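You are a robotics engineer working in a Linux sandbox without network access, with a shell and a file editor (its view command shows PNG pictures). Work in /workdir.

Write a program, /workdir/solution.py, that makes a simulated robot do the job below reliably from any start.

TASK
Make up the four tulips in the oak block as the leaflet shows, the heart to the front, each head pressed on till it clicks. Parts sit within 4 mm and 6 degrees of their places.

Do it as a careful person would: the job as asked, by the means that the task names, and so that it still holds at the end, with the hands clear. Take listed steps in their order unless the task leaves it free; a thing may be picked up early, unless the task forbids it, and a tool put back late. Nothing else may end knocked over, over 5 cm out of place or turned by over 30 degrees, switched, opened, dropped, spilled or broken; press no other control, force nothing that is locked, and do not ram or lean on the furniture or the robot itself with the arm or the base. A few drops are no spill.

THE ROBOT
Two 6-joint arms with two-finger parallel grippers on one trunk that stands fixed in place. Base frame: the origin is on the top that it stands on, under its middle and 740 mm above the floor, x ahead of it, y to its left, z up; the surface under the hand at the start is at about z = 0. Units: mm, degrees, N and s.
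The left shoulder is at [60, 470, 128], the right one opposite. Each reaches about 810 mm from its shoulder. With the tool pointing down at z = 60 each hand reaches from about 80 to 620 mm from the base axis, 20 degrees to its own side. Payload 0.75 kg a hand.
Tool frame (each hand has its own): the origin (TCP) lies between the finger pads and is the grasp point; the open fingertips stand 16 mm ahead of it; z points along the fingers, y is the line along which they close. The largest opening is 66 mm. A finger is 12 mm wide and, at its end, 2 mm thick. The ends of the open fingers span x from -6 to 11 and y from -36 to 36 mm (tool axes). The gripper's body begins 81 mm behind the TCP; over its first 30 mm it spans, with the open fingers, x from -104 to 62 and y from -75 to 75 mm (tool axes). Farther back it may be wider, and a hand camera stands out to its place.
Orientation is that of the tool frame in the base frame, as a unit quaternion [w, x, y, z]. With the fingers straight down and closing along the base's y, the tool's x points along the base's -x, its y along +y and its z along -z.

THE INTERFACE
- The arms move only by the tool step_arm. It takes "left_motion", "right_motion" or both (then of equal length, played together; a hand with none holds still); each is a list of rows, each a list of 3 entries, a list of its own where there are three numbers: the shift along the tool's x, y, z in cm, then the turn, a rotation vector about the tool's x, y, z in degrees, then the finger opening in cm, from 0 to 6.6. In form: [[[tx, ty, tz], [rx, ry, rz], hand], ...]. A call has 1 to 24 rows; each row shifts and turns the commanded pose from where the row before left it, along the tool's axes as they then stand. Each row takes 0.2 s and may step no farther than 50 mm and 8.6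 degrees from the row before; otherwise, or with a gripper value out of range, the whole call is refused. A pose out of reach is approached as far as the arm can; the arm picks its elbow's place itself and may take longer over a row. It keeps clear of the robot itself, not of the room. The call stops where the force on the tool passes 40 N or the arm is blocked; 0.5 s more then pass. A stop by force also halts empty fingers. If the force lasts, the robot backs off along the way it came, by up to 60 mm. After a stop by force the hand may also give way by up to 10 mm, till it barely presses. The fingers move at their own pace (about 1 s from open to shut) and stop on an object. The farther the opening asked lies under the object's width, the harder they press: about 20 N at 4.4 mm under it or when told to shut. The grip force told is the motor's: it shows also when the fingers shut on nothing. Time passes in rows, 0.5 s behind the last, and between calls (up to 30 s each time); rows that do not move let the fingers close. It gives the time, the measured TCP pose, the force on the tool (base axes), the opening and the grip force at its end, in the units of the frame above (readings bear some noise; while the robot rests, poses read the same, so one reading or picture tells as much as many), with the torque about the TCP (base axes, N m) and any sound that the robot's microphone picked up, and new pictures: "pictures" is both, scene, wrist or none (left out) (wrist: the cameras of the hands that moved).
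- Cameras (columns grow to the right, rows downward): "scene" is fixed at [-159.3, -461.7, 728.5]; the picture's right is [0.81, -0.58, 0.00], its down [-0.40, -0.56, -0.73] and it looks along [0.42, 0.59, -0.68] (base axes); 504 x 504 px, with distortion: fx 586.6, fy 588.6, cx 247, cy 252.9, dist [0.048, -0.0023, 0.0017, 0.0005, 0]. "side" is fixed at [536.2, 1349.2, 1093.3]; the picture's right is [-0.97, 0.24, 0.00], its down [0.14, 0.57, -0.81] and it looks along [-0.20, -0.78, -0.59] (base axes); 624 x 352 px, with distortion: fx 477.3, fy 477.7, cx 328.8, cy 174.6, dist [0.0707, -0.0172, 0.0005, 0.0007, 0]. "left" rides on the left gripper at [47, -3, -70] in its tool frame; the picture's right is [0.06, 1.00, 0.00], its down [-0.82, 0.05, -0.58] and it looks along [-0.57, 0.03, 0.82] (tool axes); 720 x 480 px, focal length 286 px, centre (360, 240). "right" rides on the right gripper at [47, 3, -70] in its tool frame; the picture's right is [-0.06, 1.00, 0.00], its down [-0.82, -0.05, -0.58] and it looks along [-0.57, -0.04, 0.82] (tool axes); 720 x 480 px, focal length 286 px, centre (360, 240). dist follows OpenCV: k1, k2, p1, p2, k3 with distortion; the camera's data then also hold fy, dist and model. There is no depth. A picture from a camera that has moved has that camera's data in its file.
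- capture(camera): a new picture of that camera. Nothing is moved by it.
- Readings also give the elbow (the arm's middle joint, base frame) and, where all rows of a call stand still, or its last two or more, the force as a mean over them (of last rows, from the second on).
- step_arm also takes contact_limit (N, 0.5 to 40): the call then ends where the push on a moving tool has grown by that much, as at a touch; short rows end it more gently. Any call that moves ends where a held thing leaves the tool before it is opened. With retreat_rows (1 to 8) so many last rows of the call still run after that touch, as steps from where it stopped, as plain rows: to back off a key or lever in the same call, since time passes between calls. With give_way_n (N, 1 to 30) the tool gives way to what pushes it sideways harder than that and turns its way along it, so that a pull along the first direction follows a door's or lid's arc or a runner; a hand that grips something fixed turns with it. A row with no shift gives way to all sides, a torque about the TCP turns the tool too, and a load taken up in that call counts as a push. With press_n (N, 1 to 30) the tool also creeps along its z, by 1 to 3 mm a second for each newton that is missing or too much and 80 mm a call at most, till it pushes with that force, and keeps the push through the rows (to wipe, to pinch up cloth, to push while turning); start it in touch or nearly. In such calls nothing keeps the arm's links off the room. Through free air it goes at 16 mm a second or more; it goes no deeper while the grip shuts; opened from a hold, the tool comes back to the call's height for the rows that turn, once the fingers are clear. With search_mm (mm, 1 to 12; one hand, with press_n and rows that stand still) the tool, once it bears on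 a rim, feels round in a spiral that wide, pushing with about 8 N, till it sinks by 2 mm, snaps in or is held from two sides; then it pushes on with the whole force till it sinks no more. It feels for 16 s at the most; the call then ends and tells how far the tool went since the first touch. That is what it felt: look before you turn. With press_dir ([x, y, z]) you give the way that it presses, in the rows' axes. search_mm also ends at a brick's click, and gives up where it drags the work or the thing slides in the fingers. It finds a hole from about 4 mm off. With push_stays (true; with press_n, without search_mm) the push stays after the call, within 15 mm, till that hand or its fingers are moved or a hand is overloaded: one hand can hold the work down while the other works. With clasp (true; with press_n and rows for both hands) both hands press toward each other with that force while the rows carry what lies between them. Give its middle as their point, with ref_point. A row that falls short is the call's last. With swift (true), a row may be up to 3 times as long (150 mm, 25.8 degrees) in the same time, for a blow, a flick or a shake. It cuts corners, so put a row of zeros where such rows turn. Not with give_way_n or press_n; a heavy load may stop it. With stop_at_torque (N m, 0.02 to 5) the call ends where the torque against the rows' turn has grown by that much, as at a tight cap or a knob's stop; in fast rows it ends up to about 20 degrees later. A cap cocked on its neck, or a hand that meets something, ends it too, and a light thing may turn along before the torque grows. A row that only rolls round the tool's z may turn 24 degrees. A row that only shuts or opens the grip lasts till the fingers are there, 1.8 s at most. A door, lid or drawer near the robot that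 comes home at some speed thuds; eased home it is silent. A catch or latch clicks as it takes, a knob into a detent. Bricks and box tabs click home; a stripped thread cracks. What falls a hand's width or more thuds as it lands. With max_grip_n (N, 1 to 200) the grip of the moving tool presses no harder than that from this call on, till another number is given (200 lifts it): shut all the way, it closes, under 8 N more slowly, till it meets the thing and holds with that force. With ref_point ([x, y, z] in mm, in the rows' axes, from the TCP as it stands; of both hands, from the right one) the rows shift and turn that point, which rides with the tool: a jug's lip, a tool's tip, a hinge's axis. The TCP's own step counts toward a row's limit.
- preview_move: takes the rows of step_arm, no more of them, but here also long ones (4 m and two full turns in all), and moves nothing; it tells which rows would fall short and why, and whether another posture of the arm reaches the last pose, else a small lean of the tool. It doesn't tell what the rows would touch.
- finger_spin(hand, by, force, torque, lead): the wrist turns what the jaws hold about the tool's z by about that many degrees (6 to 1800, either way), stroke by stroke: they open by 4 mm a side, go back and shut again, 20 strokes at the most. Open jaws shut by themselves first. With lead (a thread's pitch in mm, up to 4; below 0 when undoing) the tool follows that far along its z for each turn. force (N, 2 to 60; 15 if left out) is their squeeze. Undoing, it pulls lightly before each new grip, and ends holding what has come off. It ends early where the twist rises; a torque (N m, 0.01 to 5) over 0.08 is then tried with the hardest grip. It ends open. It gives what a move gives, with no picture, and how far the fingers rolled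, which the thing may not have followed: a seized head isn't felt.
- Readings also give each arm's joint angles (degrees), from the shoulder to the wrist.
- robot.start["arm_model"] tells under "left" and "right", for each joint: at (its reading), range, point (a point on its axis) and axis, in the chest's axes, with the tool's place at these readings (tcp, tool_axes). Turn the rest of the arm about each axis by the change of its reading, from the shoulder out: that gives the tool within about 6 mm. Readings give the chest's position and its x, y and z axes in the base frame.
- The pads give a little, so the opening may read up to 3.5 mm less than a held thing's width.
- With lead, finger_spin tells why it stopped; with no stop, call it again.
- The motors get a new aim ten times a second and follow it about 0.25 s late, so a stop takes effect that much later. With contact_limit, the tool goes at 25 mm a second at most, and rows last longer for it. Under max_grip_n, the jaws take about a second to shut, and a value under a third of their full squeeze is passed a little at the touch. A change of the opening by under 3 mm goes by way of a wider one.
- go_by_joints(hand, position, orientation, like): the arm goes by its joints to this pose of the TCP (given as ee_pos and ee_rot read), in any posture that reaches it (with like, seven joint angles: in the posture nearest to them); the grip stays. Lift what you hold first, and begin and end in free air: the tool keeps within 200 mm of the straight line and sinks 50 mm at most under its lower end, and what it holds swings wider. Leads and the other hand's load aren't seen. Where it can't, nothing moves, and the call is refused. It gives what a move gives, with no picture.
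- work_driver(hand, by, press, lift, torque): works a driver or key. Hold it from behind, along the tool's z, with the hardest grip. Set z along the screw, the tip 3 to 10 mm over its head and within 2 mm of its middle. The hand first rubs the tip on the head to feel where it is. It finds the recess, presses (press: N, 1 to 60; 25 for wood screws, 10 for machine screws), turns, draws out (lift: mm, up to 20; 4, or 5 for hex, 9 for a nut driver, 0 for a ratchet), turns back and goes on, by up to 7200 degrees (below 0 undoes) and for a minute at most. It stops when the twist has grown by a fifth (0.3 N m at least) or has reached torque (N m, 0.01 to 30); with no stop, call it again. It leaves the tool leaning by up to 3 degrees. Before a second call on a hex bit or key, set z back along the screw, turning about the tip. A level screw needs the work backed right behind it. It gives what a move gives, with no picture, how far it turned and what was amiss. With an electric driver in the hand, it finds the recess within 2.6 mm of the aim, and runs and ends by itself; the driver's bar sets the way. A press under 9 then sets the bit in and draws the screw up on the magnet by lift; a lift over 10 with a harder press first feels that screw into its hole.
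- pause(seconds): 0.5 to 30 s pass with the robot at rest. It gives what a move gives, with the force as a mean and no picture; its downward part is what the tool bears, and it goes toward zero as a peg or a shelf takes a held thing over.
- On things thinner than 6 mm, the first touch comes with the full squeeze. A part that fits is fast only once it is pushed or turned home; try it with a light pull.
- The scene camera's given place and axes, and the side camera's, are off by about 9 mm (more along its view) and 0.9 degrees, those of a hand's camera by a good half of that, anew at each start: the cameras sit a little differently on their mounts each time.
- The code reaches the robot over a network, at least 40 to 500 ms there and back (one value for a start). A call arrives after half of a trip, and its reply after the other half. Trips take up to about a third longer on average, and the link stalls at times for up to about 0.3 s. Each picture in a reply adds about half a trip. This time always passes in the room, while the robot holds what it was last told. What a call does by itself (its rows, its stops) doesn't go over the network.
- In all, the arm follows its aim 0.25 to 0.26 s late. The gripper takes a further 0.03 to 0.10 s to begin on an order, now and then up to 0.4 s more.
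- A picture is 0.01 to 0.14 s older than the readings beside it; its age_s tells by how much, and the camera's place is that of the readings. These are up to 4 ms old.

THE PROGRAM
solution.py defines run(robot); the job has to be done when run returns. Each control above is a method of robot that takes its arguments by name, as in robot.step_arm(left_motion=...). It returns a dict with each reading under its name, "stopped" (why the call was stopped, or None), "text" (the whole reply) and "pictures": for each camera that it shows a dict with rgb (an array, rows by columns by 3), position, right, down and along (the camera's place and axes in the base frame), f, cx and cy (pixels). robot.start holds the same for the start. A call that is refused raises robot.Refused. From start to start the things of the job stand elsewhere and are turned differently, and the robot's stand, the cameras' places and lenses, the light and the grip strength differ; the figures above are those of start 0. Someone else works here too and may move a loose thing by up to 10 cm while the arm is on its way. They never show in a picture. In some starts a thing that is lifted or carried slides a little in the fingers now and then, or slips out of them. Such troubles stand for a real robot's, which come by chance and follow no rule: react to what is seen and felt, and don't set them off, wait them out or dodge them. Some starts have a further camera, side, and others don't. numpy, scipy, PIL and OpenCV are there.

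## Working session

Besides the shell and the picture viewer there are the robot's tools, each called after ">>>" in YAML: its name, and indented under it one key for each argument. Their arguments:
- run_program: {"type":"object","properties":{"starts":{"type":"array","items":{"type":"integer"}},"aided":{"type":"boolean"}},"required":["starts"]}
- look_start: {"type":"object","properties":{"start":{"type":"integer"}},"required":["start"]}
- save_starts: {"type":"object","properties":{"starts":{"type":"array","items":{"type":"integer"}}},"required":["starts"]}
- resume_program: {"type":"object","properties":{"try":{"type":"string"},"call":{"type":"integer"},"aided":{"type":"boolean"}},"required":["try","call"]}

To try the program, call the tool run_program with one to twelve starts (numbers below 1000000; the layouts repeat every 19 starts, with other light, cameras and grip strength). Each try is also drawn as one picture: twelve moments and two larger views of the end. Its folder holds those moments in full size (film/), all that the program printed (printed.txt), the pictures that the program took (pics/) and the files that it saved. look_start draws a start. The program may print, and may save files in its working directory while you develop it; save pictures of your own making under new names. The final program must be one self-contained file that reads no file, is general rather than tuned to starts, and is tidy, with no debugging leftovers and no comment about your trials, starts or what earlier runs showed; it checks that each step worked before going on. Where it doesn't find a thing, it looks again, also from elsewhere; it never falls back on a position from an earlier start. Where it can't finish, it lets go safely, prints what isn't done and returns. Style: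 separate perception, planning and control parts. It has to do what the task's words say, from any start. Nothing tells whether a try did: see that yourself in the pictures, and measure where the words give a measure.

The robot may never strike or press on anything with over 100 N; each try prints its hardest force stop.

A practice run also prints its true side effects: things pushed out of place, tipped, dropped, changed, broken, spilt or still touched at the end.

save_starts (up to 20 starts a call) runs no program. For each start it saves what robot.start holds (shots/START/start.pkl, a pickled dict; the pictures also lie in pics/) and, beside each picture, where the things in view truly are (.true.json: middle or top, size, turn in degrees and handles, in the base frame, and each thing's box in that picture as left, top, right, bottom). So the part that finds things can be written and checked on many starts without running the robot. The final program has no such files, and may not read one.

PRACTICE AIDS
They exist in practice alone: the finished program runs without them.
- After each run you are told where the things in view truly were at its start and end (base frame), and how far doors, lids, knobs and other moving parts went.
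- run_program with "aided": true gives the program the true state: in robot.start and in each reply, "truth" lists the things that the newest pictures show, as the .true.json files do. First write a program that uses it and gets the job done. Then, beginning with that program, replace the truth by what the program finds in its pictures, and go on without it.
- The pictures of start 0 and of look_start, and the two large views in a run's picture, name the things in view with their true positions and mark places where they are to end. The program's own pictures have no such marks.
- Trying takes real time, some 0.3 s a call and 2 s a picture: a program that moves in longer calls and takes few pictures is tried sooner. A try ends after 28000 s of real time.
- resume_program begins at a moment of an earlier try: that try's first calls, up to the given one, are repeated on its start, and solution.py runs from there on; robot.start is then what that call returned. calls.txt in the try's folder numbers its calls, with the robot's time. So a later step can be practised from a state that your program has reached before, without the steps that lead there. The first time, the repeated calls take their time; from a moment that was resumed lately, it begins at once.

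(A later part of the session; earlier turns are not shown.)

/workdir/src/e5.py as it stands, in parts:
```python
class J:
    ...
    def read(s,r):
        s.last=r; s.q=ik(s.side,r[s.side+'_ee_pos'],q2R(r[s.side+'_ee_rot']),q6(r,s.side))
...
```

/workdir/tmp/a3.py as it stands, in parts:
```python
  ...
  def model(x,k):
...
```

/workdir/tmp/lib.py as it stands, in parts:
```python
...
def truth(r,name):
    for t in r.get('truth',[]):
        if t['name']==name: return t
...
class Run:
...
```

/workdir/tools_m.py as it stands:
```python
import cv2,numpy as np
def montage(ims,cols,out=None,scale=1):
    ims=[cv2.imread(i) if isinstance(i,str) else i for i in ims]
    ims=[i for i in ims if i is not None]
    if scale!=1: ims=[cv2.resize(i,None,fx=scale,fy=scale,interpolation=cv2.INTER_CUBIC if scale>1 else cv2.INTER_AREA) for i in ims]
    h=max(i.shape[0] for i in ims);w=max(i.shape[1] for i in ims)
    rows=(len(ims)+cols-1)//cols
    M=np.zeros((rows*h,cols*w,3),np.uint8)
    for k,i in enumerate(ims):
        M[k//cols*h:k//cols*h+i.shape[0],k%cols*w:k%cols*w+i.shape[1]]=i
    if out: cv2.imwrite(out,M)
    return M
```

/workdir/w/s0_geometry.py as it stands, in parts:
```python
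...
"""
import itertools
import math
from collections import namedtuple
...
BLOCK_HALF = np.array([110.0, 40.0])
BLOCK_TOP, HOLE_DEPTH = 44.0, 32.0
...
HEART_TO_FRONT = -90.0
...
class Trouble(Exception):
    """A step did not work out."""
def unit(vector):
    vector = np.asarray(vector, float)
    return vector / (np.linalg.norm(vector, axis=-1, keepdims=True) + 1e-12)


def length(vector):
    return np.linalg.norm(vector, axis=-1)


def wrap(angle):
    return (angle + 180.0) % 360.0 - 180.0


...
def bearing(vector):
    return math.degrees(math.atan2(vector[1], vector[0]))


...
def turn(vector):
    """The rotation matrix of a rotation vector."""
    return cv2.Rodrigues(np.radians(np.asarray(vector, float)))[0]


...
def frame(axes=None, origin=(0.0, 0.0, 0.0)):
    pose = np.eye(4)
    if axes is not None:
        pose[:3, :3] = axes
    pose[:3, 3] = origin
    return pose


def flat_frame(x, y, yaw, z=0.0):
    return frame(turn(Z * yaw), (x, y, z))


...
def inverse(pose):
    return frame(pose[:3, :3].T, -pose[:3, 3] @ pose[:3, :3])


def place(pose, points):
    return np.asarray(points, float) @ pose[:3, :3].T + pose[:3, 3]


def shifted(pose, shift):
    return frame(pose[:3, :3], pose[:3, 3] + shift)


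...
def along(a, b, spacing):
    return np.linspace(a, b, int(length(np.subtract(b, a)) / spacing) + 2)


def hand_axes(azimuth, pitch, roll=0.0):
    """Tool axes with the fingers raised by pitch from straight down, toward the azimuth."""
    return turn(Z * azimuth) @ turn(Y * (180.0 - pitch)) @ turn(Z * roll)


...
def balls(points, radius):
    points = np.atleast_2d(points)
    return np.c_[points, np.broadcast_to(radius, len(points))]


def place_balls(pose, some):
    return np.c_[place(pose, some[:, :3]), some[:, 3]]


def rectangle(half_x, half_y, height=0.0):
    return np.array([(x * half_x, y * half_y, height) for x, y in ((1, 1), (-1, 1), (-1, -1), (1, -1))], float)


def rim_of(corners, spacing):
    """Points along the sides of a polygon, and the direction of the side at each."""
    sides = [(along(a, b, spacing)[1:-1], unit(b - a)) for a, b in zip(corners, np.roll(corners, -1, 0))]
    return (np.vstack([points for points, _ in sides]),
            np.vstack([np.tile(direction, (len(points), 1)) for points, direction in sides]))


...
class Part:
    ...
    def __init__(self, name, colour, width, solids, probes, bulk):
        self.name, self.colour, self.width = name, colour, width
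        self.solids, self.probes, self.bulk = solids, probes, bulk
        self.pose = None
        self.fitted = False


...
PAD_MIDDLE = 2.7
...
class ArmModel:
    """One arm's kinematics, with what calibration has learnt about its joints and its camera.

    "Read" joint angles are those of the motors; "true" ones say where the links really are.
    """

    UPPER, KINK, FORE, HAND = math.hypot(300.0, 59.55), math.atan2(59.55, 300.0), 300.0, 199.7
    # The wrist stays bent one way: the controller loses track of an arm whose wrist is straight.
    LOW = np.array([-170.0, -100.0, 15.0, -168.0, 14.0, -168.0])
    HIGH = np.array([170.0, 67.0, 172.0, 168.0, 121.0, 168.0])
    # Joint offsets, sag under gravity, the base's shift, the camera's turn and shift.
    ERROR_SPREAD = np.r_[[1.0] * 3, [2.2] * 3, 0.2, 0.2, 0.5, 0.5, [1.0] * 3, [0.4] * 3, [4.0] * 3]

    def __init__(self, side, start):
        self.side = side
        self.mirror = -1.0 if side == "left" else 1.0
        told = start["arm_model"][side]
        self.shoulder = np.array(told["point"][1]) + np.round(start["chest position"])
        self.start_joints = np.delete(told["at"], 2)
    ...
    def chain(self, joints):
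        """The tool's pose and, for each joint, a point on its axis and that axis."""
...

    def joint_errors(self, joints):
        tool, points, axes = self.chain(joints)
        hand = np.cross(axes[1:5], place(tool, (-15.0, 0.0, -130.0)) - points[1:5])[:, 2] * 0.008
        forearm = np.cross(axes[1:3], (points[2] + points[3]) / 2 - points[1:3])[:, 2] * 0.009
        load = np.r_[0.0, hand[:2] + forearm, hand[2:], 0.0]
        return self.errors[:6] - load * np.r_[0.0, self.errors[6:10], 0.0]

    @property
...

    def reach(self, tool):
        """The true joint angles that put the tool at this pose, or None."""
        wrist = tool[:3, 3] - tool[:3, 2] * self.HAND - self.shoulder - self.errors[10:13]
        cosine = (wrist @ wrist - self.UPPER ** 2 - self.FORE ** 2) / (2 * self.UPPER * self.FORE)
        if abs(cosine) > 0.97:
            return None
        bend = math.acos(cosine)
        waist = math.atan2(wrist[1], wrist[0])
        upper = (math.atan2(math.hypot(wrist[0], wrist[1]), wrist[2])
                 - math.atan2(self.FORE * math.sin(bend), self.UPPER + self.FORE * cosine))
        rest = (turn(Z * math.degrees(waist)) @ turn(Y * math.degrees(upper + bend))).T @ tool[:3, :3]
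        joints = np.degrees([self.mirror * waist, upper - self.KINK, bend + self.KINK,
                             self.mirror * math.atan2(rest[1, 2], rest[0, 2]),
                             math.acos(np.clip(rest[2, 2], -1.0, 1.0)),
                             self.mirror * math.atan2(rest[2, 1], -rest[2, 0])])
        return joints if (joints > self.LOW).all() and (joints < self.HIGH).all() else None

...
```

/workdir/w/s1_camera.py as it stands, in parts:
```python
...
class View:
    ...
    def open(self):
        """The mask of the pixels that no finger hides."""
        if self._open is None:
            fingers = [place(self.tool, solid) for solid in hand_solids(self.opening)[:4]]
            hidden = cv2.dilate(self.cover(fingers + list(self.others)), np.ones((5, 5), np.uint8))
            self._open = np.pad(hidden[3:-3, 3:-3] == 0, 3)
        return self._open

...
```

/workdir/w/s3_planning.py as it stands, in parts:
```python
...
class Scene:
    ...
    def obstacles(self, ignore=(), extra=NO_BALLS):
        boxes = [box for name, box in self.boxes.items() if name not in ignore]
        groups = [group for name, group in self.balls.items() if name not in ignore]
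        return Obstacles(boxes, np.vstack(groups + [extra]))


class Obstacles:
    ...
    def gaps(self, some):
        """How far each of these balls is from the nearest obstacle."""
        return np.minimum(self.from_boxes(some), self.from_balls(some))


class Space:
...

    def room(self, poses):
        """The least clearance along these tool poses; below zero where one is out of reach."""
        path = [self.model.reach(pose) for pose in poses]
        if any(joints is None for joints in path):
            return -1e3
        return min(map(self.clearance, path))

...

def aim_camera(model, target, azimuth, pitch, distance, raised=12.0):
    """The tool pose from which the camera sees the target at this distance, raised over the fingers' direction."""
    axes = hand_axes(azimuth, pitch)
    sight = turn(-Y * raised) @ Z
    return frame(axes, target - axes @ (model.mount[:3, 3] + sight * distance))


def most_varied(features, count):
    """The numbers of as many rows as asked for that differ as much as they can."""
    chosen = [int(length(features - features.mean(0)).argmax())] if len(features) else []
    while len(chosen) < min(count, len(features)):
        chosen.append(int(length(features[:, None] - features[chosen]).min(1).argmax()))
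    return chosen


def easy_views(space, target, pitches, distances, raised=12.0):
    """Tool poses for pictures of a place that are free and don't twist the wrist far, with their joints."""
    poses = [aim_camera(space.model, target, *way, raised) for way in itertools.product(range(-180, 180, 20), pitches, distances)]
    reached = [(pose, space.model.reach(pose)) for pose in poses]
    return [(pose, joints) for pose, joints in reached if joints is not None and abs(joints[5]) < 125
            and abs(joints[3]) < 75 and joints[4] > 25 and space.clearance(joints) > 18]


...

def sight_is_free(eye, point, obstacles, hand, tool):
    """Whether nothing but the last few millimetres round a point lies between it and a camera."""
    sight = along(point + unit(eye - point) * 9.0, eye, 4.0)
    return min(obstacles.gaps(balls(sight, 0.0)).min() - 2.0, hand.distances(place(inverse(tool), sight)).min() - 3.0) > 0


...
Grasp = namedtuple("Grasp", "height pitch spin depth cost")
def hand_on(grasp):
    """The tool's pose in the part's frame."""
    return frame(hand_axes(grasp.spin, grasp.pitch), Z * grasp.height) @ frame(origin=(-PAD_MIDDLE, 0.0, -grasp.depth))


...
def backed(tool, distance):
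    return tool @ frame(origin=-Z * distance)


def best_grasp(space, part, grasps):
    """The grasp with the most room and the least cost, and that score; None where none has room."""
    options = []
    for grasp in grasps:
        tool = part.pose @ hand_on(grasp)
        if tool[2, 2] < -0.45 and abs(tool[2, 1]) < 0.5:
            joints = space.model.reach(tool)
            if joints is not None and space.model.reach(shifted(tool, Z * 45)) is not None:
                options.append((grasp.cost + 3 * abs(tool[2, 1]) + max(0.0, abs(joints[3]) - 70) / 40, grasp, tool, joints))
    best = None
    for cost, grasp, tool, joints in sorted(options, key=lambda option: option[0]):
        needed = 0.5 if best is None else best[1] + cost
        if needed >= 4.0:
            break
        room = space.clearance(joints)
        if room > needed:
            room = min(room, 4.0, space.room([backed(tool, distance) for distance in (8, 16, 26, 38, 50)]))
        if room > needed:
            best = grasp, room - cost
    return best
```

View /workdir/tmp/a.png

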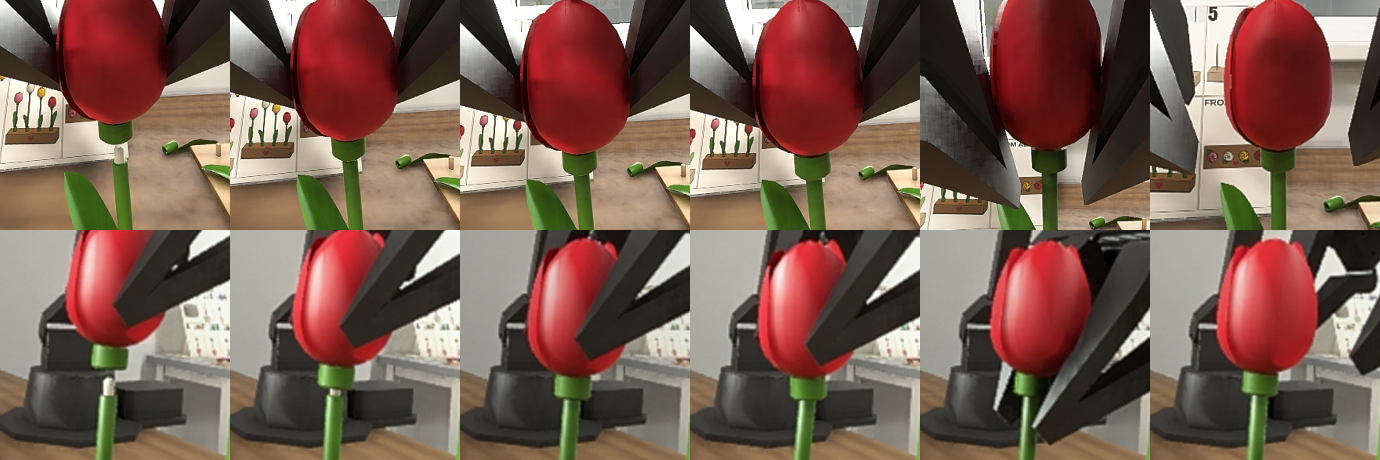

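```bash
cd /workdir; cat > tmp/t25.py <<'EOF'
exec(open('tmp/lib.py').read())
R=Run('017_start4')
for r in R.log[245:]:
    t=truth(r,'red tulip head'); s=truth(r,'shortest stem'); l=[x for x in r['truth'] if x['name']=='tulip leaf' and x['centre'][1]>-60]
    extra=[l for l in r['text'].split('\n') if 'heard' in l]
    if r['n']>299 or extra or r['n']<253: print(r['n'],r['time_s'],r['right_ee_pos'],r['left_ee_pos'],t and (t['centre'],t['tilt'],t['yaw']),s and (s['centre'],s['yaw']),l and (l[0]['centre'],l[0]['yaw']),extra)
import collections
c=collections.Counter()
for d in glob.glob('runs/015*'):
    for r in Run(d[5:]).log:
        for l in r['text'].split('\n'):
            if 'heard' in l: c[l]+=1
print(c)
EOF
python3 tmp/t25.py
```

```text
245 583.7 [296.4, -23.7, 148.0] [222.5, 71.7, 184.7] ([385.0, -207.0, 39.0], 0, -135.0) ([304.0, -19.0, 80.0], -75.0) ([314.0, -25.0, 167.0], -109.0) []
246 584.5 [296.4, -23.7, 148.0] [222.5, 71.7, 184.7] ([385.0, -207.0, 39.0], 0, -135.0) ([304.0, -19.0, 80.0], -75.0) ([315.0, -26.0, 167.0], -109.0) []
247 585.8 [296.4, -23.8, 147.8] [222.5, 71.7, 184.7] ([385.0, -207.0, 39.0], 0, -135.0) ([303.0, -18.0, 80.0], -74.0) ([311.0, -16.0, 124.0], -93.0) []
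248 586.6 [296.4, -23.9, 147.8] [222.5, 71.7, 184.7] ([385.0, -207.0, 39.0], 0, -135.0) ([303.0, -18.0, 80.0], -74.0) ([311.0, -16.0, 124.0], -92.0) []
249 588.1 [296.2, -24.0, 147.6] [222.5, 71.7, 184.7] ([385.0, -207.0, 39.0], 0, -135.0) ([304.0, -18.0, 80.0], -72.0) ([312.0, -7.0, 84.0], -38.0) []
250 590.5 [279.3, -49.2, 171.9] [222.5, 71.7, 184.8] ([385.0, -207.0, 39.0], 0, -135.0) ([304.0, -18.0, 80.0], -72.0) ([312.0, -7.0, 84.0], -38.0) []
251 591.3 [279.9, -49.6, 172.3] [222.5, 71.7, 184.8] ([385.0, -207.0, 39.0], 0, -135.0) ([304.0, -18.0, 80.0], -72.0) ([312.0, -7.0, 84.0], -38.0) []
252 597.0 [279.9, -49.3, 172.9] [249.6, 377.1, 273.9] ([385.0, -207.0, 39.0], 0, -135.0) ([304.0, -18.0, 80.0], -72.0) ([312.0, -7.0, 84.0], -38.0) []
283 670.4 [298.5, -12.5, 172.1] [352.1, 64.0, 170.2] ([303.0, -16.0, 171.0], 4, 65.0) ([304.0, -18.0, 80.0], -81.0) ([313.0, -7.0, 84.0], -38.0) ['heard: snap']
300 688.1 [262.4, -15.1, 165.5] [352.1, 63.9, 170.1] ([300.0, -20.0, 170.0], 2, 68.0) ([303.0, -20.0, 80.0], -80.0) ([312.0, -10.0, 85.0], -41.0) []
301 694.0 [262.9, -15.0, 166.6] [272.3, 315.4, 293.3] ([300.0, -20.0, 170.0], 2, 68.0) ([303.0, -20.0, 80.0], -80.0) ([312.0, -10.0, 85.0], -41.0) []
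302 696.9 [263.0, -15.0, 167.0] [250.8, 377.2, 272.7] ([300.0, -20.0, 170.0], 2, 68.0) ([303.0, -20.0, 80.0], -80.0) ([312.0, -10.0, 85.0], -41.0) []
303 698.1 [262.9, -14.9, 167.0] [250.8, 377.2, 272.7] ([300.0, -20.0, 170.0], 2, 68.0) ([303.0, -20.0, 80.0], -80.0) ([312.0, -10.0, 85.0], -41.0) []
304 703.9 [295.9, -36.3, 203.1] [250.9, 377.3, 272.6] ([304.0, -33.0, 169.0], 14, 80.0) ([304.0, -23.0, 80.0], -72.0) ([312.0, -13.0, 85.0], -39.0) []
305 709.2 [298.9, -128.5, 138.5] [250.8, 377.3, 272.5] ([302.0, -17.0, 174.0], 4, 137.0) ([304.0, -19.0, 80.0], -42.0) ([314.0, -10.0, 85.0], -47.0) []
306 714.0 [381.4, -171.3, 83.2] [250.8, 377.3, 272.5] ([302.0, -17.0, 174.0], 4, 137.0) ([304.0, -19.0, 80.0], -42.0) ([314.0, -10.0, 85.0], -47.0) []
307 714.8 [381.3, -171.3, 83.2] [250.8, 377.3, 272.5] ([302.0, -17.0, 174.0], 4, 137.0) ([304.0, -19.0, 80.0], -42.0) ([314.0, -10.0, 85.0], -47.0) []
308 717.4 [370.2, -146.2, 48.9] [250.8, 377.3, 272.5] ([302.0, -17.0, 174.0], 4, 137.0) ([304.0, -19.0, 80.0], -42.0) ([314.0, -10.0, 85.0], -47.0) []
309 719.2 [364.4, -140.4, 41.0] [250.8, 377.3, 272.5] ([302.0, -17.0, 174.0], 4, 137.0) ([304.0, -19.0, 80.0], -42.0) ([314.0, -10.0, 85.0], -47.0) []
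310 720.0 [364.4, -140.4, 41.0] [250.8, 377.3, 272.5] ([302.0, -17.0, 174.0], 4, 137.0) ([304.0, -19.0, 80.0], -42.0) ([314.0, -10.0, 85.0], -47.0) []
311 722.1 [364.1, -140.9, 40.9] [250.8, 377.3, 272.5] ([302.0, -17.0, 174.0], 4, 137.0) ([304.0, -19.0, 80.0], -42.0) ([314.0, -10.0, 85.0], -47.0) []
312 724.9 [363.3, -142.6, 59.7] [250.8, 377.4, 272.6] ([302.0, -17.0, 174.0], 4, 137.0) ([304.0, -19.0, 80.0], -42.0) ([314.0, -10.0, 85.0], -47.0) []
313 726.9 [361.9, -142.8, 80.8] [250.7, 377.4, 272.6] ([302.0, -17.0, 174.0], 4, 137.0) ([304.0, -19.0, 80.0], -42.0) ([314.0, -10.0, 85.0], -47.0) []
314 727.7 [362.1, -142.8, 81.1] [250.7, 377.4, 272.6] ([302.0, -17.0, 174.0], 4, 137.0) ([304.0, -19.0, 80.0], -42.0) ([314.0, -10.0, 85.0], -47.0) []
Counter()
```

```bash
cd /workdir; cat > tmp/t25.py <<'EOF'
exec(open('tmp/lib.py').read())
for d in ('015_start4','016_start4','015_start12','015_start5'):
  R=Run(d); last=None
  for r in R.log:
    if 'truth' not in r: continue
    s=[truth(r,k) for k in ('short stem','longest stem','long stem')]
    cur=[(t['centre'][:2],t['tilt']) if t and abs(t['foot_top_z'][0]-12)<1.1 and t['tilt']<5 else None for t in s]
    if cur!=last and any(cur): print(d,r['n'],r['time_s'],cur)
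    last=cur
R=Run('015_start2')
for r in R.log[110:]:
    t=truth(r,'longest stem'); print(r['n'],r['time_s'],r['left_ee_pos'],r['left_gripper_width'],r['left_finger_force'],t['centre'],t['tilt'],t['yaw'])
EOF
python3 tmp/t25.py | cut -c1-150 | awk 'NR<=200' | tail -48
```

```text
015_start4 97 246.7 [([277.0, 141.0], 0), None, None]
015_start4 98 249.1 [([277.0, 140.0], 0), None, None]
015_start4 132 324.5 [([277.0, 140.0], 0), ([286.0, 87.0], 0), None]
015_start4 163 401.2 [([277.0, 140.0], 0), ([286.0, 87.0], 0), ([294.0, 34.0], 0)]
015_start4 164 403.6 [([277.0, 140.0], 0), ([286.0, 87.0], 0), ([295.0, 34.0], 0)]
016_start4 208 498.9 [([277.0, 140.0], 0), ([288.0, 88.0], 1), ([293.0, 34.0], 2)]
016_start4 244 583.0 [([277.0, 140.0], 0), ([288.0, 88.0], 1), ([293.0, 34.0], 1)]
015_start12 123 338.9 [([323.0, 84.0], 0), None, None]
015_start12 151 406.7 [([323.0, 85.0], 0), None, None]
015_start12 152 408.5 [([323.0, 84.0], 0), None, None]
015_start12 160 422.6 [([323.0, 84.0], 0), ([314.0, 31.0], 0), None]
015_start12 189 493.2 [([323.0, 84.0], 0), ([314.0, 32.0], 0), None]
015_start12 193 499.9 [([323.0, 84.0], 0), ([314.0, 32.0], 0), ([304.0, -22.0], 0)]
015_start5 131 299.0 [([384.0, 138.0], 0), None, None]
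015_start5 181 400.0 [([384.0, 138.0], 0), ([372.0, 84.0], 2), None]
110 308.6 [221.4, 310.9, 24.8] 19.7 0.1 [281.0, 298.0, 21.0] 90 -109.0
111 310.5 [221.5, 310.9, 24.8] 4.8 21.8 [281.0, 298.0, 21.0] 90 -109.0
112 313.5 [222.4, 310.5, 48.0] 4.8 22.0 [282.0, 298.0, 44.0] 90 -109.0
113 315.7 [222.8, 310.6, 70.3] 4.8 21.8 [283.0, 298.0, 66.0] 90 -108.0
114 318.5 [270.5, 275.1, 145.7] 0.0 5.9 [274.0, 322.0, 21.0] 90 -109.0
115 319.5 [269.8, 275.8, 145.5] 0.0 6.2 [274.0, 322.0, 21.0] 90 -109.0
```

```bash
cd /workdir; cat > tmp/t26.py <<'EOF'
exec(open('tmp/lib.py').read())
A=[]
for s in (2,4,5,9,12):
    R=Run('015_start%d'%s)
    for n in R.notes:
        if n[1]=='follow':
            _,_,side,goal,read,last,sag,learn,L=n
            if np.abs(read-goal).max()>2.0: print(s,n[0],side,goal.round(0),(read-goal).round(1),last.round(1),L,[l[:150] for l in R.log[n[0]]['text'].split('\n') if not l.startswith(('left_','right_','chest','time_s','left j','right j'))][:1])
            m=R.models[side]; tool,points,axes=m.chain(read)
            hand=np.cross(axes[1:5],place(tool,(-15.,0,-130.))-points[1:5])[:,2]*0.008
            fore=np.cross(axes[1:3],(points[2]+points[3])/2-points[1:3])[:,2]*0.009
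            load=np.r_[0,hand[:2]+fore,hand[2:],0]
            if learn in(0.5,0.7) and np.abs(last).max()<2.5: A.append((s,side,read-goal+sag,load,last,read))
for j in range(6):
    out=[]
    for key in sorted({a[:2] for a in A}):
        rr=[a for a in A if a[:2]==key and (abs(a[4][j])>0.03)]
        if len(rr)<15: continue
        y=np.array([a[2][j] for a in rr]); M=np.array([(1,a[3][j],np.sign(a[4][j])) for a in rr]); c=np.linalg.lstsq(M,y,rcond=None)[0]
        out.append('%s%s %s sd %.2f>%.2f'%(key[0],key[1][0],c.round(2),y.std(),(y-M@c).std()))
    print('q%d'%(j+1),' | '.join(out))
EOF
python3 tmp/t26.py
```

```text
2 34 left [ 80.  47.  27. -31. 108.  90.] [ 0.1  2.  -1.1 -0.5  0.4 -0.4] [-0.1  0.7 -1.8  0.6  1.2 -0.3] 18 []
5 19 right [  67.   49.   27.  -14.   99. -115.] [ 0.1  1.1 -3.1 -0.3  1.4 -0.6] [ 0.5  0.4 -0.9 -1.   0.5 -0.1] 33 []
9 65 right [ 60. -31.  87.  -2. 112.  15.] [ 2.2 -0.8  0.3 -1.2 -0.2  1.3] [ 2.4 -0.6  0.4 -1.  -0.2  3.8] 10 []
12 66 left [  -5.  -22.  101.   14.  108. -123.] [-2.1  0.6  0.7  1.3  0.2 -1.7] [-3.8  0.5 -1.   1.   1.3 -7.1] 18 []
12 69 left [ 87. -61. 119. -11. 110.  40.] [17.9 -1.7  0.2 -4.9  3.  15.7] [ 2.7 -1.1  0.5 -0.8  0.1  4.8] 20 []
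12 82 left [ 93. -50. 132. -11.  88.  51.] [ 2.1 -0.8  0.2 -1.3 -0.   2. ] [ 1.4 -0.3  1.5 -0.2 -1.   1.6] 29 []
q1 4l [0.04 0.   0.  ] sd 0.26>0.26 | 5l [0.1  0.   0.04] sd 0.22>0.22 | 12l [-0.04  0.    0.25] sd 0.52>0.47 | 12r [-0.05  0.    0.06] sd 0.27>0.26
q2 2l [-2.05 -0.4  -0.13] sd 0.61>0.37 | 4l [-1.04 -0.25 -0.07] sd 0.41>0.21 | 4r [-1.52 -0.31 -0.24] sd 0.65>0.22 | 5l [-1.62 -0.3  -0.15] sd 0.41>0.20 | 12l [-1.16 -0.23  0.01] sd 0.48>0.20 | 12r [-1.01 -0.27 -0.08] sd 0.52>0.13
q3 2l [0.42 0.12 0.17] sd 0.29>0.23 | 4l [ 0.08  0.1  -0.07] sd 0.45>0.44 | 5l [ 0.83  0.25 -0.01] sd 0.48>0.47 | 12l [-0.03  0.03  0.03] sd 0.31>0.31 | 12r [-1.06 -0.28  0.03] sd 0.20>0.17
q4 2l [ 0.04  0.87 -0.04] sd 0.32>0.20 | 4l [ 0.2   0.45 -0.14] sd 0.41>0.37 | 4r [-0.08  0.71 -0.14] sd 0.39>0.35 | 5l [0.43 0.88 0.04] sd 0.33>0.25 | 12l [0.27 0.68 0.03] sd 0.34>0.26 | 12r [-0.35  0.55 -0.25] sd 0.28>0.24
q5 2l [-0.15  0.82  0.  ] sd 0.24>0.21 | 4l [ 0.05  0.22 -0.01] sd 0.26>0.26 | 4r [ 0.06  0.27 -0.06] sd 0.20>0.20 | 5l [-0.01  1.06 -0.04] sd 0.32>0.28 | 12l [ 0.07  0.35 -0.02] sd 0.29>0.29 | 12r [ 0.09  0.07 -0.03] sd 0.11>0.11
q6 2l [-0.3   0.   -0.06] sd 0.33>0.32 | 4l [-0.29  0.   -0.04] sd 0.34>0.33 | 4r [-0.13  0.   -0.02] sd 0.26>0.26 | 5l [-0.22  0.   -0.03] sd 0.33>0.33 | 12l [-0.32  0.    0.1 ] sd 0.37>0.35 | 12r [-0.18  0.   -0.08] sd 0.20>0.18
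```

```bash
cd /workdir; python3 - <<'EOF'
s=open('w/s0_geometry.py').read()
s=s.replace('''    LOW = np.array([-170.0, -100.0, 15.0, -168.0, 14.0, -168.0])
    HIGH = np.array([170.0, 67.0, 172.0, 168.0, 121.0, 168.0])
''','''    LOW = np.array([-168.0, -98.0, 27.0, -164.0, 21.0, -164.0])
    HIGH = np.array([168.0, 64.0, 168.0, 164.0, 118.0, 164.0])
    # Plans keep within those limits; corrections may use this much more.
    SPARE = np.array([2.0, 5.0, 10.0, 8.0, 10.0, 8.0])
''')
s=s.replace('''    def joint_errors(self, joints):
        tool, points, axes = self.chain(joints)''','''    def loads(self, joints):
        """The torques of gravity on the joints, in N m."""
        tool, points, axes = self.chain(joints)''')
s=s.replace('''        load = np.r_[0.0, hand[:2] + forearm, hand[2:], 0.0]
        return self.errors[:6] - load * np.r_[0.0, self.errors[6:10], 0.0]
''','''        return np.r_[0.0, hand[:2] + forearm, hand[2:], 0.0]

    def joint_errors(self, joints):
        return self.errors[:6] - self.loads(joints) * np.r_[0.0, self.errors[6:10], 0.0]
''')
s=s.replace("def reach(self, tool):","def reach(self, tool, spare=0.0):").replace("abs(cosine) > 0.97","abs(cosine) > 1.0")
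s=s.replace("(joints > self.LOW).all() and (joints < self.HIGH).all()","(joints > self.LOW - spare).all() and (joints < self.HIGH + spare).all()")
s=s.replace('''        self.pose = None
        self.fitted = False''','''        self.pose = None
        self.last_seen = np.array([300.0, 0.0, 0.0])
        self.fitted = False''')
open('w/s0_geometry.py','w').write(s)

s=open('w/s3_planning.py').read()
a=s.index('    def room(self'); b=s.index('def aim_camera(')
s=s[:a]+'''    def room(self, poses, needed=-1e3):
        """The least clearance along these tool poses, or the first that is less than needed."""
        path, least = [self.model.reach(pose) for pose in poses], 1e3
        if any(joints is None for joints in path):
            return -1e3
        for joints in path:
            least = min(least, self.clearance(joints))
            if least < needed:
                break
        return least

    def sweep(self, a, b, margin):
        """Steps along the straight joint path, short ones near things; None unless it keeps margin(joints)."""
        span = max(np.abs(b - a) @ self.LEVERS, 1e-6)
        steps, share, clearance = [], 0.0, self.clearance(a)
        while share < 1.0:
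            share = min(1.0, share + np.clip(2.0 * clearance, 10.0, 110.0) / span)
            steps.append(a + (b - a) * share)
            clearance = self.clearance(steps[-1])
            if clearance < margin(steps[-1]):
                return None
        return steps

    def route(self, start, goal):
        """A free joint path, straight if it can be, else by way of random postures."""
        ends = [(joints, min(0.8 * room, room - 1.5)) for joints in (start, goal) for room in [self.clearance(joints)]]

        def margin(joints):
            """Near its ends the path may come as close to things as the ends do."""
            return min(20.0, *(room + growth * (np.abs(joints - end) @ self.LEVERS) for end, room in ends))

        random, growth = np.random.default_rng(0), 0.1
        trees = [[start]], [[goal]]
        way = [start, goal] if self.sweep(start, goal, margin) else None
        for attempt in range(900):
            if way:
                break
            growth = 0.1 * 0.995 ** attempt
            share = random.choice([0.0, 0.5, 1.0, random.uniform()])
            lifted = self.model.reach(shifted(self.model.tool(start + (goal - start) * share),
                                              random.normal((-15, 0, 50), 25 + attempt / 7)))
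            if lifted is None:
                continue
            via = np.clip(lifted + random.normal(0, attempt / 35, 6), self.model.LOW, self.model.HIGH)
            if self.clearance(via) < margin(via) + 5:
                continue
            joined = []
            for tree in trees:
                nearest = sorted(tree, key=lambda branch: np.abs(branch[-1] - via) @ self.LEVERS)[:2] + tree[:1]
                branch = next((branch for branch in nearest if self.sweep(branch[-1], via, margin)), None)
                if branch:
                    tree.append(branch + [via])
                    joined.append(branch)
            if len(joined) == 2:
                way = joined[0] + [via] + joined[1][::-1]
        if not way:
            raise Trouble(f"the {self.model.side} arm has no free path")
        path = [start] + [step for a, b in zip(way, way[1:]) for step in self.sweep(a, b, lambda _: -1e3)]
        return path[1:-1] + [goal + (path[-2] - goal) * share for share in (0.4, 0.1, 0.0)]


'''+s[b:]
a=s.index('def sight_is_free(')
s=s[:a]+'''def close_views(space, target, seen, row, count):
    """Tool poses for close pictures of a thing on the block, from sides where nothing in seen hides it."""
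    ways = []
    for pose, joints in easy_views(space, target, (20, 35, 50, 65), (150, 185)):
        eye = (pose @ space.model.mount)[:3, 3]
        if abs(unit((eye - target) * (1, 1, 0)) @ row) < 0.95 and seen.gaps(balls(along(target, eye, 6.0)[3:], 5.0)).min() > 0:
            ways.append((pose, joints, unit(eye - target) * (1.0, 1.0, 0.7)))
    chosen = most_varied(np.array([sight for _, _, sight in ways]).reshape(-1, 3), count)
    return [ways[k][0] for k in sorted(chosen, key=lambda k: ways[k][1][5])]


'''+s[a:]
a=s.index('def best_grasp(')
s=s[:a]+'''def best_grasp(space, part, grasps, suits):
    """The score and the grasp with the most room and the least cost among those that suit; or None."""
    options = []
    for grasp in grasps:
        tool = part.pose @ hand_on(grasp)
        joints = space.model.reach(tool) if tool[2, 2] < -0.45 and abs(tool[2, 1]) < 0.5 else None
        if joints is not None:
            options.append((grasp.cost + 3 * abs(tool[2, 1]) + max(0.0, abs(joints[3]) - 70) / 40, grasp, tool))
    best = None
    for cost, grasp, tool in sorted(options, key=lambda option: option[0]):
        needed = 0.5 if best is None else max(0.5, best[0] + cost)
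        if needed >= 4.0:
            break
        poses = [backed(tool, distance) for distance in (0, 8, 16, 26, 38, 50)] + [shifted(tool, Z * z) for z in (22, 45)]
        room = min(4.0, space.room(poses, needed))
        if room > needed and suits(grasp):
            best = room - cost, grasp
    return best


# A place for a part: the frame of the hole's mouth or the pin's tip, how far below it the part's foot
# must get and should get, and the heading that the part should have (None where any will do).
Seat = namedtuple("Seat", "pose least most heading")
# A way onto a seat: the tool's pose with the part's foot at the seat, and how much deeper it has room to go.
Way = namedtuple("Way", "cost tool depth")
HOVER, RETREAT = 14.0, 60.0


def ways_onto(space, seat, held):
    """Yields the ways in which the hand can put what it holds on a seat, let go and draw back."""

    def room(tool, depth):
        return space.room([backed(shifted(tool, -Z * depth), distance) for distance in (0, 20, 40, RETREAT)], 1.0)

    for spin in range(-180, 180, 6):
        tool = flat_frame(*seat.pose[:2, 3], spin, seat.pose[2, 3]) @ inverse(held)
        above = space.room([shifted(tool, Z * gap) for gap in (0.0, HOVER, 2 * HOVER)], 1.0)
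        if above > 1.0 and room(tool, seat.least) > 1.0:
            depths = np.linspace(seat.least, seat.most, int((seat.most - seat.least) / 9) + 2)[1:]
            depth = max(itertools.takewhile(lambda depth: room(tool, depth) > 1.5, depths), default=seat.least)
            joints = space.model.reach(tool)
            cost = ((seat.most - depth) / 8 - min(above, room(tool, (seat.least + depth) / 2), 6.0)
                    + max(0.0, abs(joints[3]) - 80) / 30 + max(0.0, 40 - joints[2]) / 10 + max(0.0, 32 - joints[4]) / 8)
            yield Way(cost + (0.0 if seat.heading is None else abs(wrap(spin - seat.heading)) / 50), tool, depth)


def collar_hand(foot, azimuth, pitch):
    """The tool pose that holds the collar of a leaf on its stem."""
    return shifted(hand_on(Grasp(9.5, pitch, azimuth, 12.0, 0.0)), foot)


def best_swing(space, foot, angle):
    """The cost, the pitch and the two azimuths of the best swing that turns a leaf by an angle, or part of it."""
    options, azimuths = [], np.arange(-120.0, 121.0, 4.0)
    for pitch in (54.0, 60.0, 65.0):
        free = [space.room([backed(collar_hand(foot, azimuth, pitch), distance) for distance in (0, 20, 40, RETREAT)], 2.0) > 2.0
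                for azimuth in azimuths]
        for is_free, run in itertools.groupby(zip(free, azimuths), key=lambda pair: pair[0]):
            run = [azimuth for _, azimuth in run]
            if is_free and len(run) > 2:
                span, middle = run[-1] - run[0], (run[0] + run[-1]) / 2
                half = angle / math.ceil(abs(angle) / span) / 2
                options.append((abs(angle) / span + 20.0 / span, pitch, middle - half, middle + half))
    return min(options, default=None)


# The block is turned between the shut fingers of both hands. A hold tells at which end (+1 or -1 along
# the block) the left hand is, and which hand, if any, is rolled by half a turn.
Hold = namedtuple("Hold", "left_end rolled")
BLOCK_PLACE = np.array([315.0, 5.0])


def end_hand(block, hold, side, pitch, gap=0.0):
    """The tool pose at which the back of a finger bears on the top edge of one end of the block."""
    end = hold.left_end if side == "left" else -hold.left_end
    axes = hand_axes(bearing(block[:3, 0] * hold.left_end) - 90.0, pitch, 180.0 if hold.rolled == side else 0.0)
    return frame(axes, place(block, (end * (BLOCK_HALF[0] + 9.0 + gap), 0.0, BLOCK_TOP))) @ frame(origin=(-PAD_MIDDLE, 0.0, 2.0))


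class BlockPlanner:
    """Searches a grid of the block's poses for a way to bring it, heart to the front, where both arms can work."""

    STEPS = np.array([12.0, 12.0, 7.5])
    HOLDS = [Hold(end, rolled) for end in (1, -1) for rolled in (None, "left", "right")]

    def __init__(self, spaces, obstacles, block):
        self.spaces, self.obstacles, self.block = spaces, obstacles, block
        rim = np.vstack([rectangle(*BLOCK_HALF), rim_of(rectangle(*BLOCK_HALF), 10.0)[0]])
        self.rim = balls(np.vstack([rim + Z * 5, rim + Z * 30]), 0.0)
        self.first = 0, 0, round(wrap(bearing(block[:3, 0]) - HEART_TO_FRONT) / self.STEPS[2]) % 48
        self.gap, self.pitches = functools.cache(self.gap), functools.cache(self.pitches)

    def pose(self, cell):
        return flat_frame(*(np.r_[self.block[:2, 3], HEART_TO_FRONT] + cell * self.STEPS))

    def gap(self, cell):
        return self.obstacles.gaps(place_balls(self.pose(cell), self.rim)).min()

    def pitches(self, cell, hold):
        """The least pitches at which the hands have room at the ends of the block, or None."""
        block, found = self.pose(cell), []
        if block[1, 0] * hold.left_end < -0.3:
            return None
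        for space in self.spaces:
            found.append(next((pitch for pitch in (0, 10, 20, 30, -12, -24) if space.room(
                [end_hand(block, hold, space.model.side, pitch, gap) for gap in (0.0, 8.0)], 2.0) > 2.0), None))
            if found[-1] is None:
                return None
        return found

    def unfitness(self, cell):
        """How ill a cell suits the rest of the job."""
        return length((self.pose(cell)[:2, 3] - BLOCK_PLACE) * (0.7, 1.0)) + 2.0 * max(0.0, 16.0 - self.gap(cell))

    def search(self):
        """The cells and holds from the block's pose to the best place that it can be brought to."""
        least = min(6.0, self.gap(self.first) - 1.0)
        middle = np.rint((BLOCK_PLACE - self.block[:2, 3]) / self.STEPS[:2]).astype(int)
        places = [(middle[0] + i, middle[1] + j, 0) for i in range(-4, 8) for j in range(-6, 12)]
        goal = min((cell for cell in places if self.gap(cell) > least), key=self.unfitness, default=places[0])

        def still_to_go(cell):
            return 1.6 * (12.0 * (abs(cell[0] - goal[0]) + abs(cell[1] - goal[1])) + 15.0 * min(cell[2], 48 - cell[2]))

        queue, done = [(0.0, 0.0, k, ((self.first, hold),)) for k, hold in enumerate(self.HOLDS)], {}
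        numbers = itertools.count(len(queue))
        while queue and len(done) < 6000:
            _, cost, _, way = heapq.heappop(queue)
            cell, hold = way[-1]
            if way[-1] in done or self.gap(cell) < least or not self.pitches(cell, hold):
                continue
            done[way[-1]] = way
            if cell == goal:
                break
            cost += max(0.0, 20.0 - self.gap(cell)) + max(map(abs, self.pitches(cell, hold))) / 5
            moves = [((cell[0] + i, cell[1] + j, (cell[2] + k) % 48), hold, length(np.multiply((i, j, k), (12, 12, 15))))
                     for i, j, k in itertools.product((-1, 0, 1), repeat=3)]
            for next_cell, next_hold, price in moves + [(cell, other, 120.0) for other in self.HOLDS]:
                if (next_cell, next_hold) not in done:
                    heapq.heappush(queue, (cost + price + still_to_go(next_cell), cost + price, next(numbers), way + ((next_cell, next_hold),)))
        ways = [way for (cell, _), way in done.items() if cell[2] == 0]
        if not ways:
            raise Trouble("there is no room to turn the block")
        return min(ways, key=lambda way: self.unfitness(way[-1][0]) + len(way) / 100)

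    def first_stroke(self):
        """The first hold of the way, and the block's poses and the hands' pitches while it lasts."""
        way = self.search()
        hold = way[0][1]
        cells = [cell for cell, _ in itertools.takewhile(lambda step: step[1] == hold, way)]
        return hold, [(self.pose(cell), self.pitches(cell, hold)) for cell in cells]
'''
open('w/s3_planning.py','w').write(s)
s=open('w/s0_geometry.py').read()
s=s.replace("import itertools\n","import functools\nimport heapq\nimport itertools\n")
open('w/s0_geometry.py','w').write(s)
EOF
python3 --version; sed -n 1,60p tmp/t17.py | cut -c1-200 | head -40; ls shots | head -30
```

```text
Python 3.13.15
# offline check of the planners with the truth as poses
exec(open('tmp/lib.py').read())
class Fake:
    def __init__(s,R): s.start=R.log[0]
for st in ('2','4','9','12','5'):
    R=Run('010_start'+st); job=Job(Fake(R)); T=job.table; rig=job.rig; L=rig.left; T.scene.drop('unseen'); T.put_block(R.block)
    for s,nm in zip(T.stems,('short','longest','long','shortest')):
        t=R.true(nm+' stem'); T.put(s,frame(turn_onto(Z,heading(t['yaw']+90)),t['centre'])@frame(origin=-Z*s.size/2))
    m=np.mean([s.pose@frame(origin=Z*s.size/2) for s in T.stems],0); rest=flat_frame(*m[:2,3],bearing(m[:3,2]))
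    for side in(1,-1): T.scene.put_box(f"rail {side}", rest @ frame(origin=X * REST_RAILS * side), (4.5, 75, REST_TOP), rim=True)
    t0=time.time(); print(st,[best_grasp(rig.space(L,20,other=NO_BALLS),s,grasps_for(s)) for s in T.stems],time.time()-t0)
    print([len(survey_views(rig.space(L),m[:3,3],290,3,bearing(m[:3,2])-90))])
0
1
10
11
12
13
14
15
16
17
18
2
3
4
5
6
7
8
9
```

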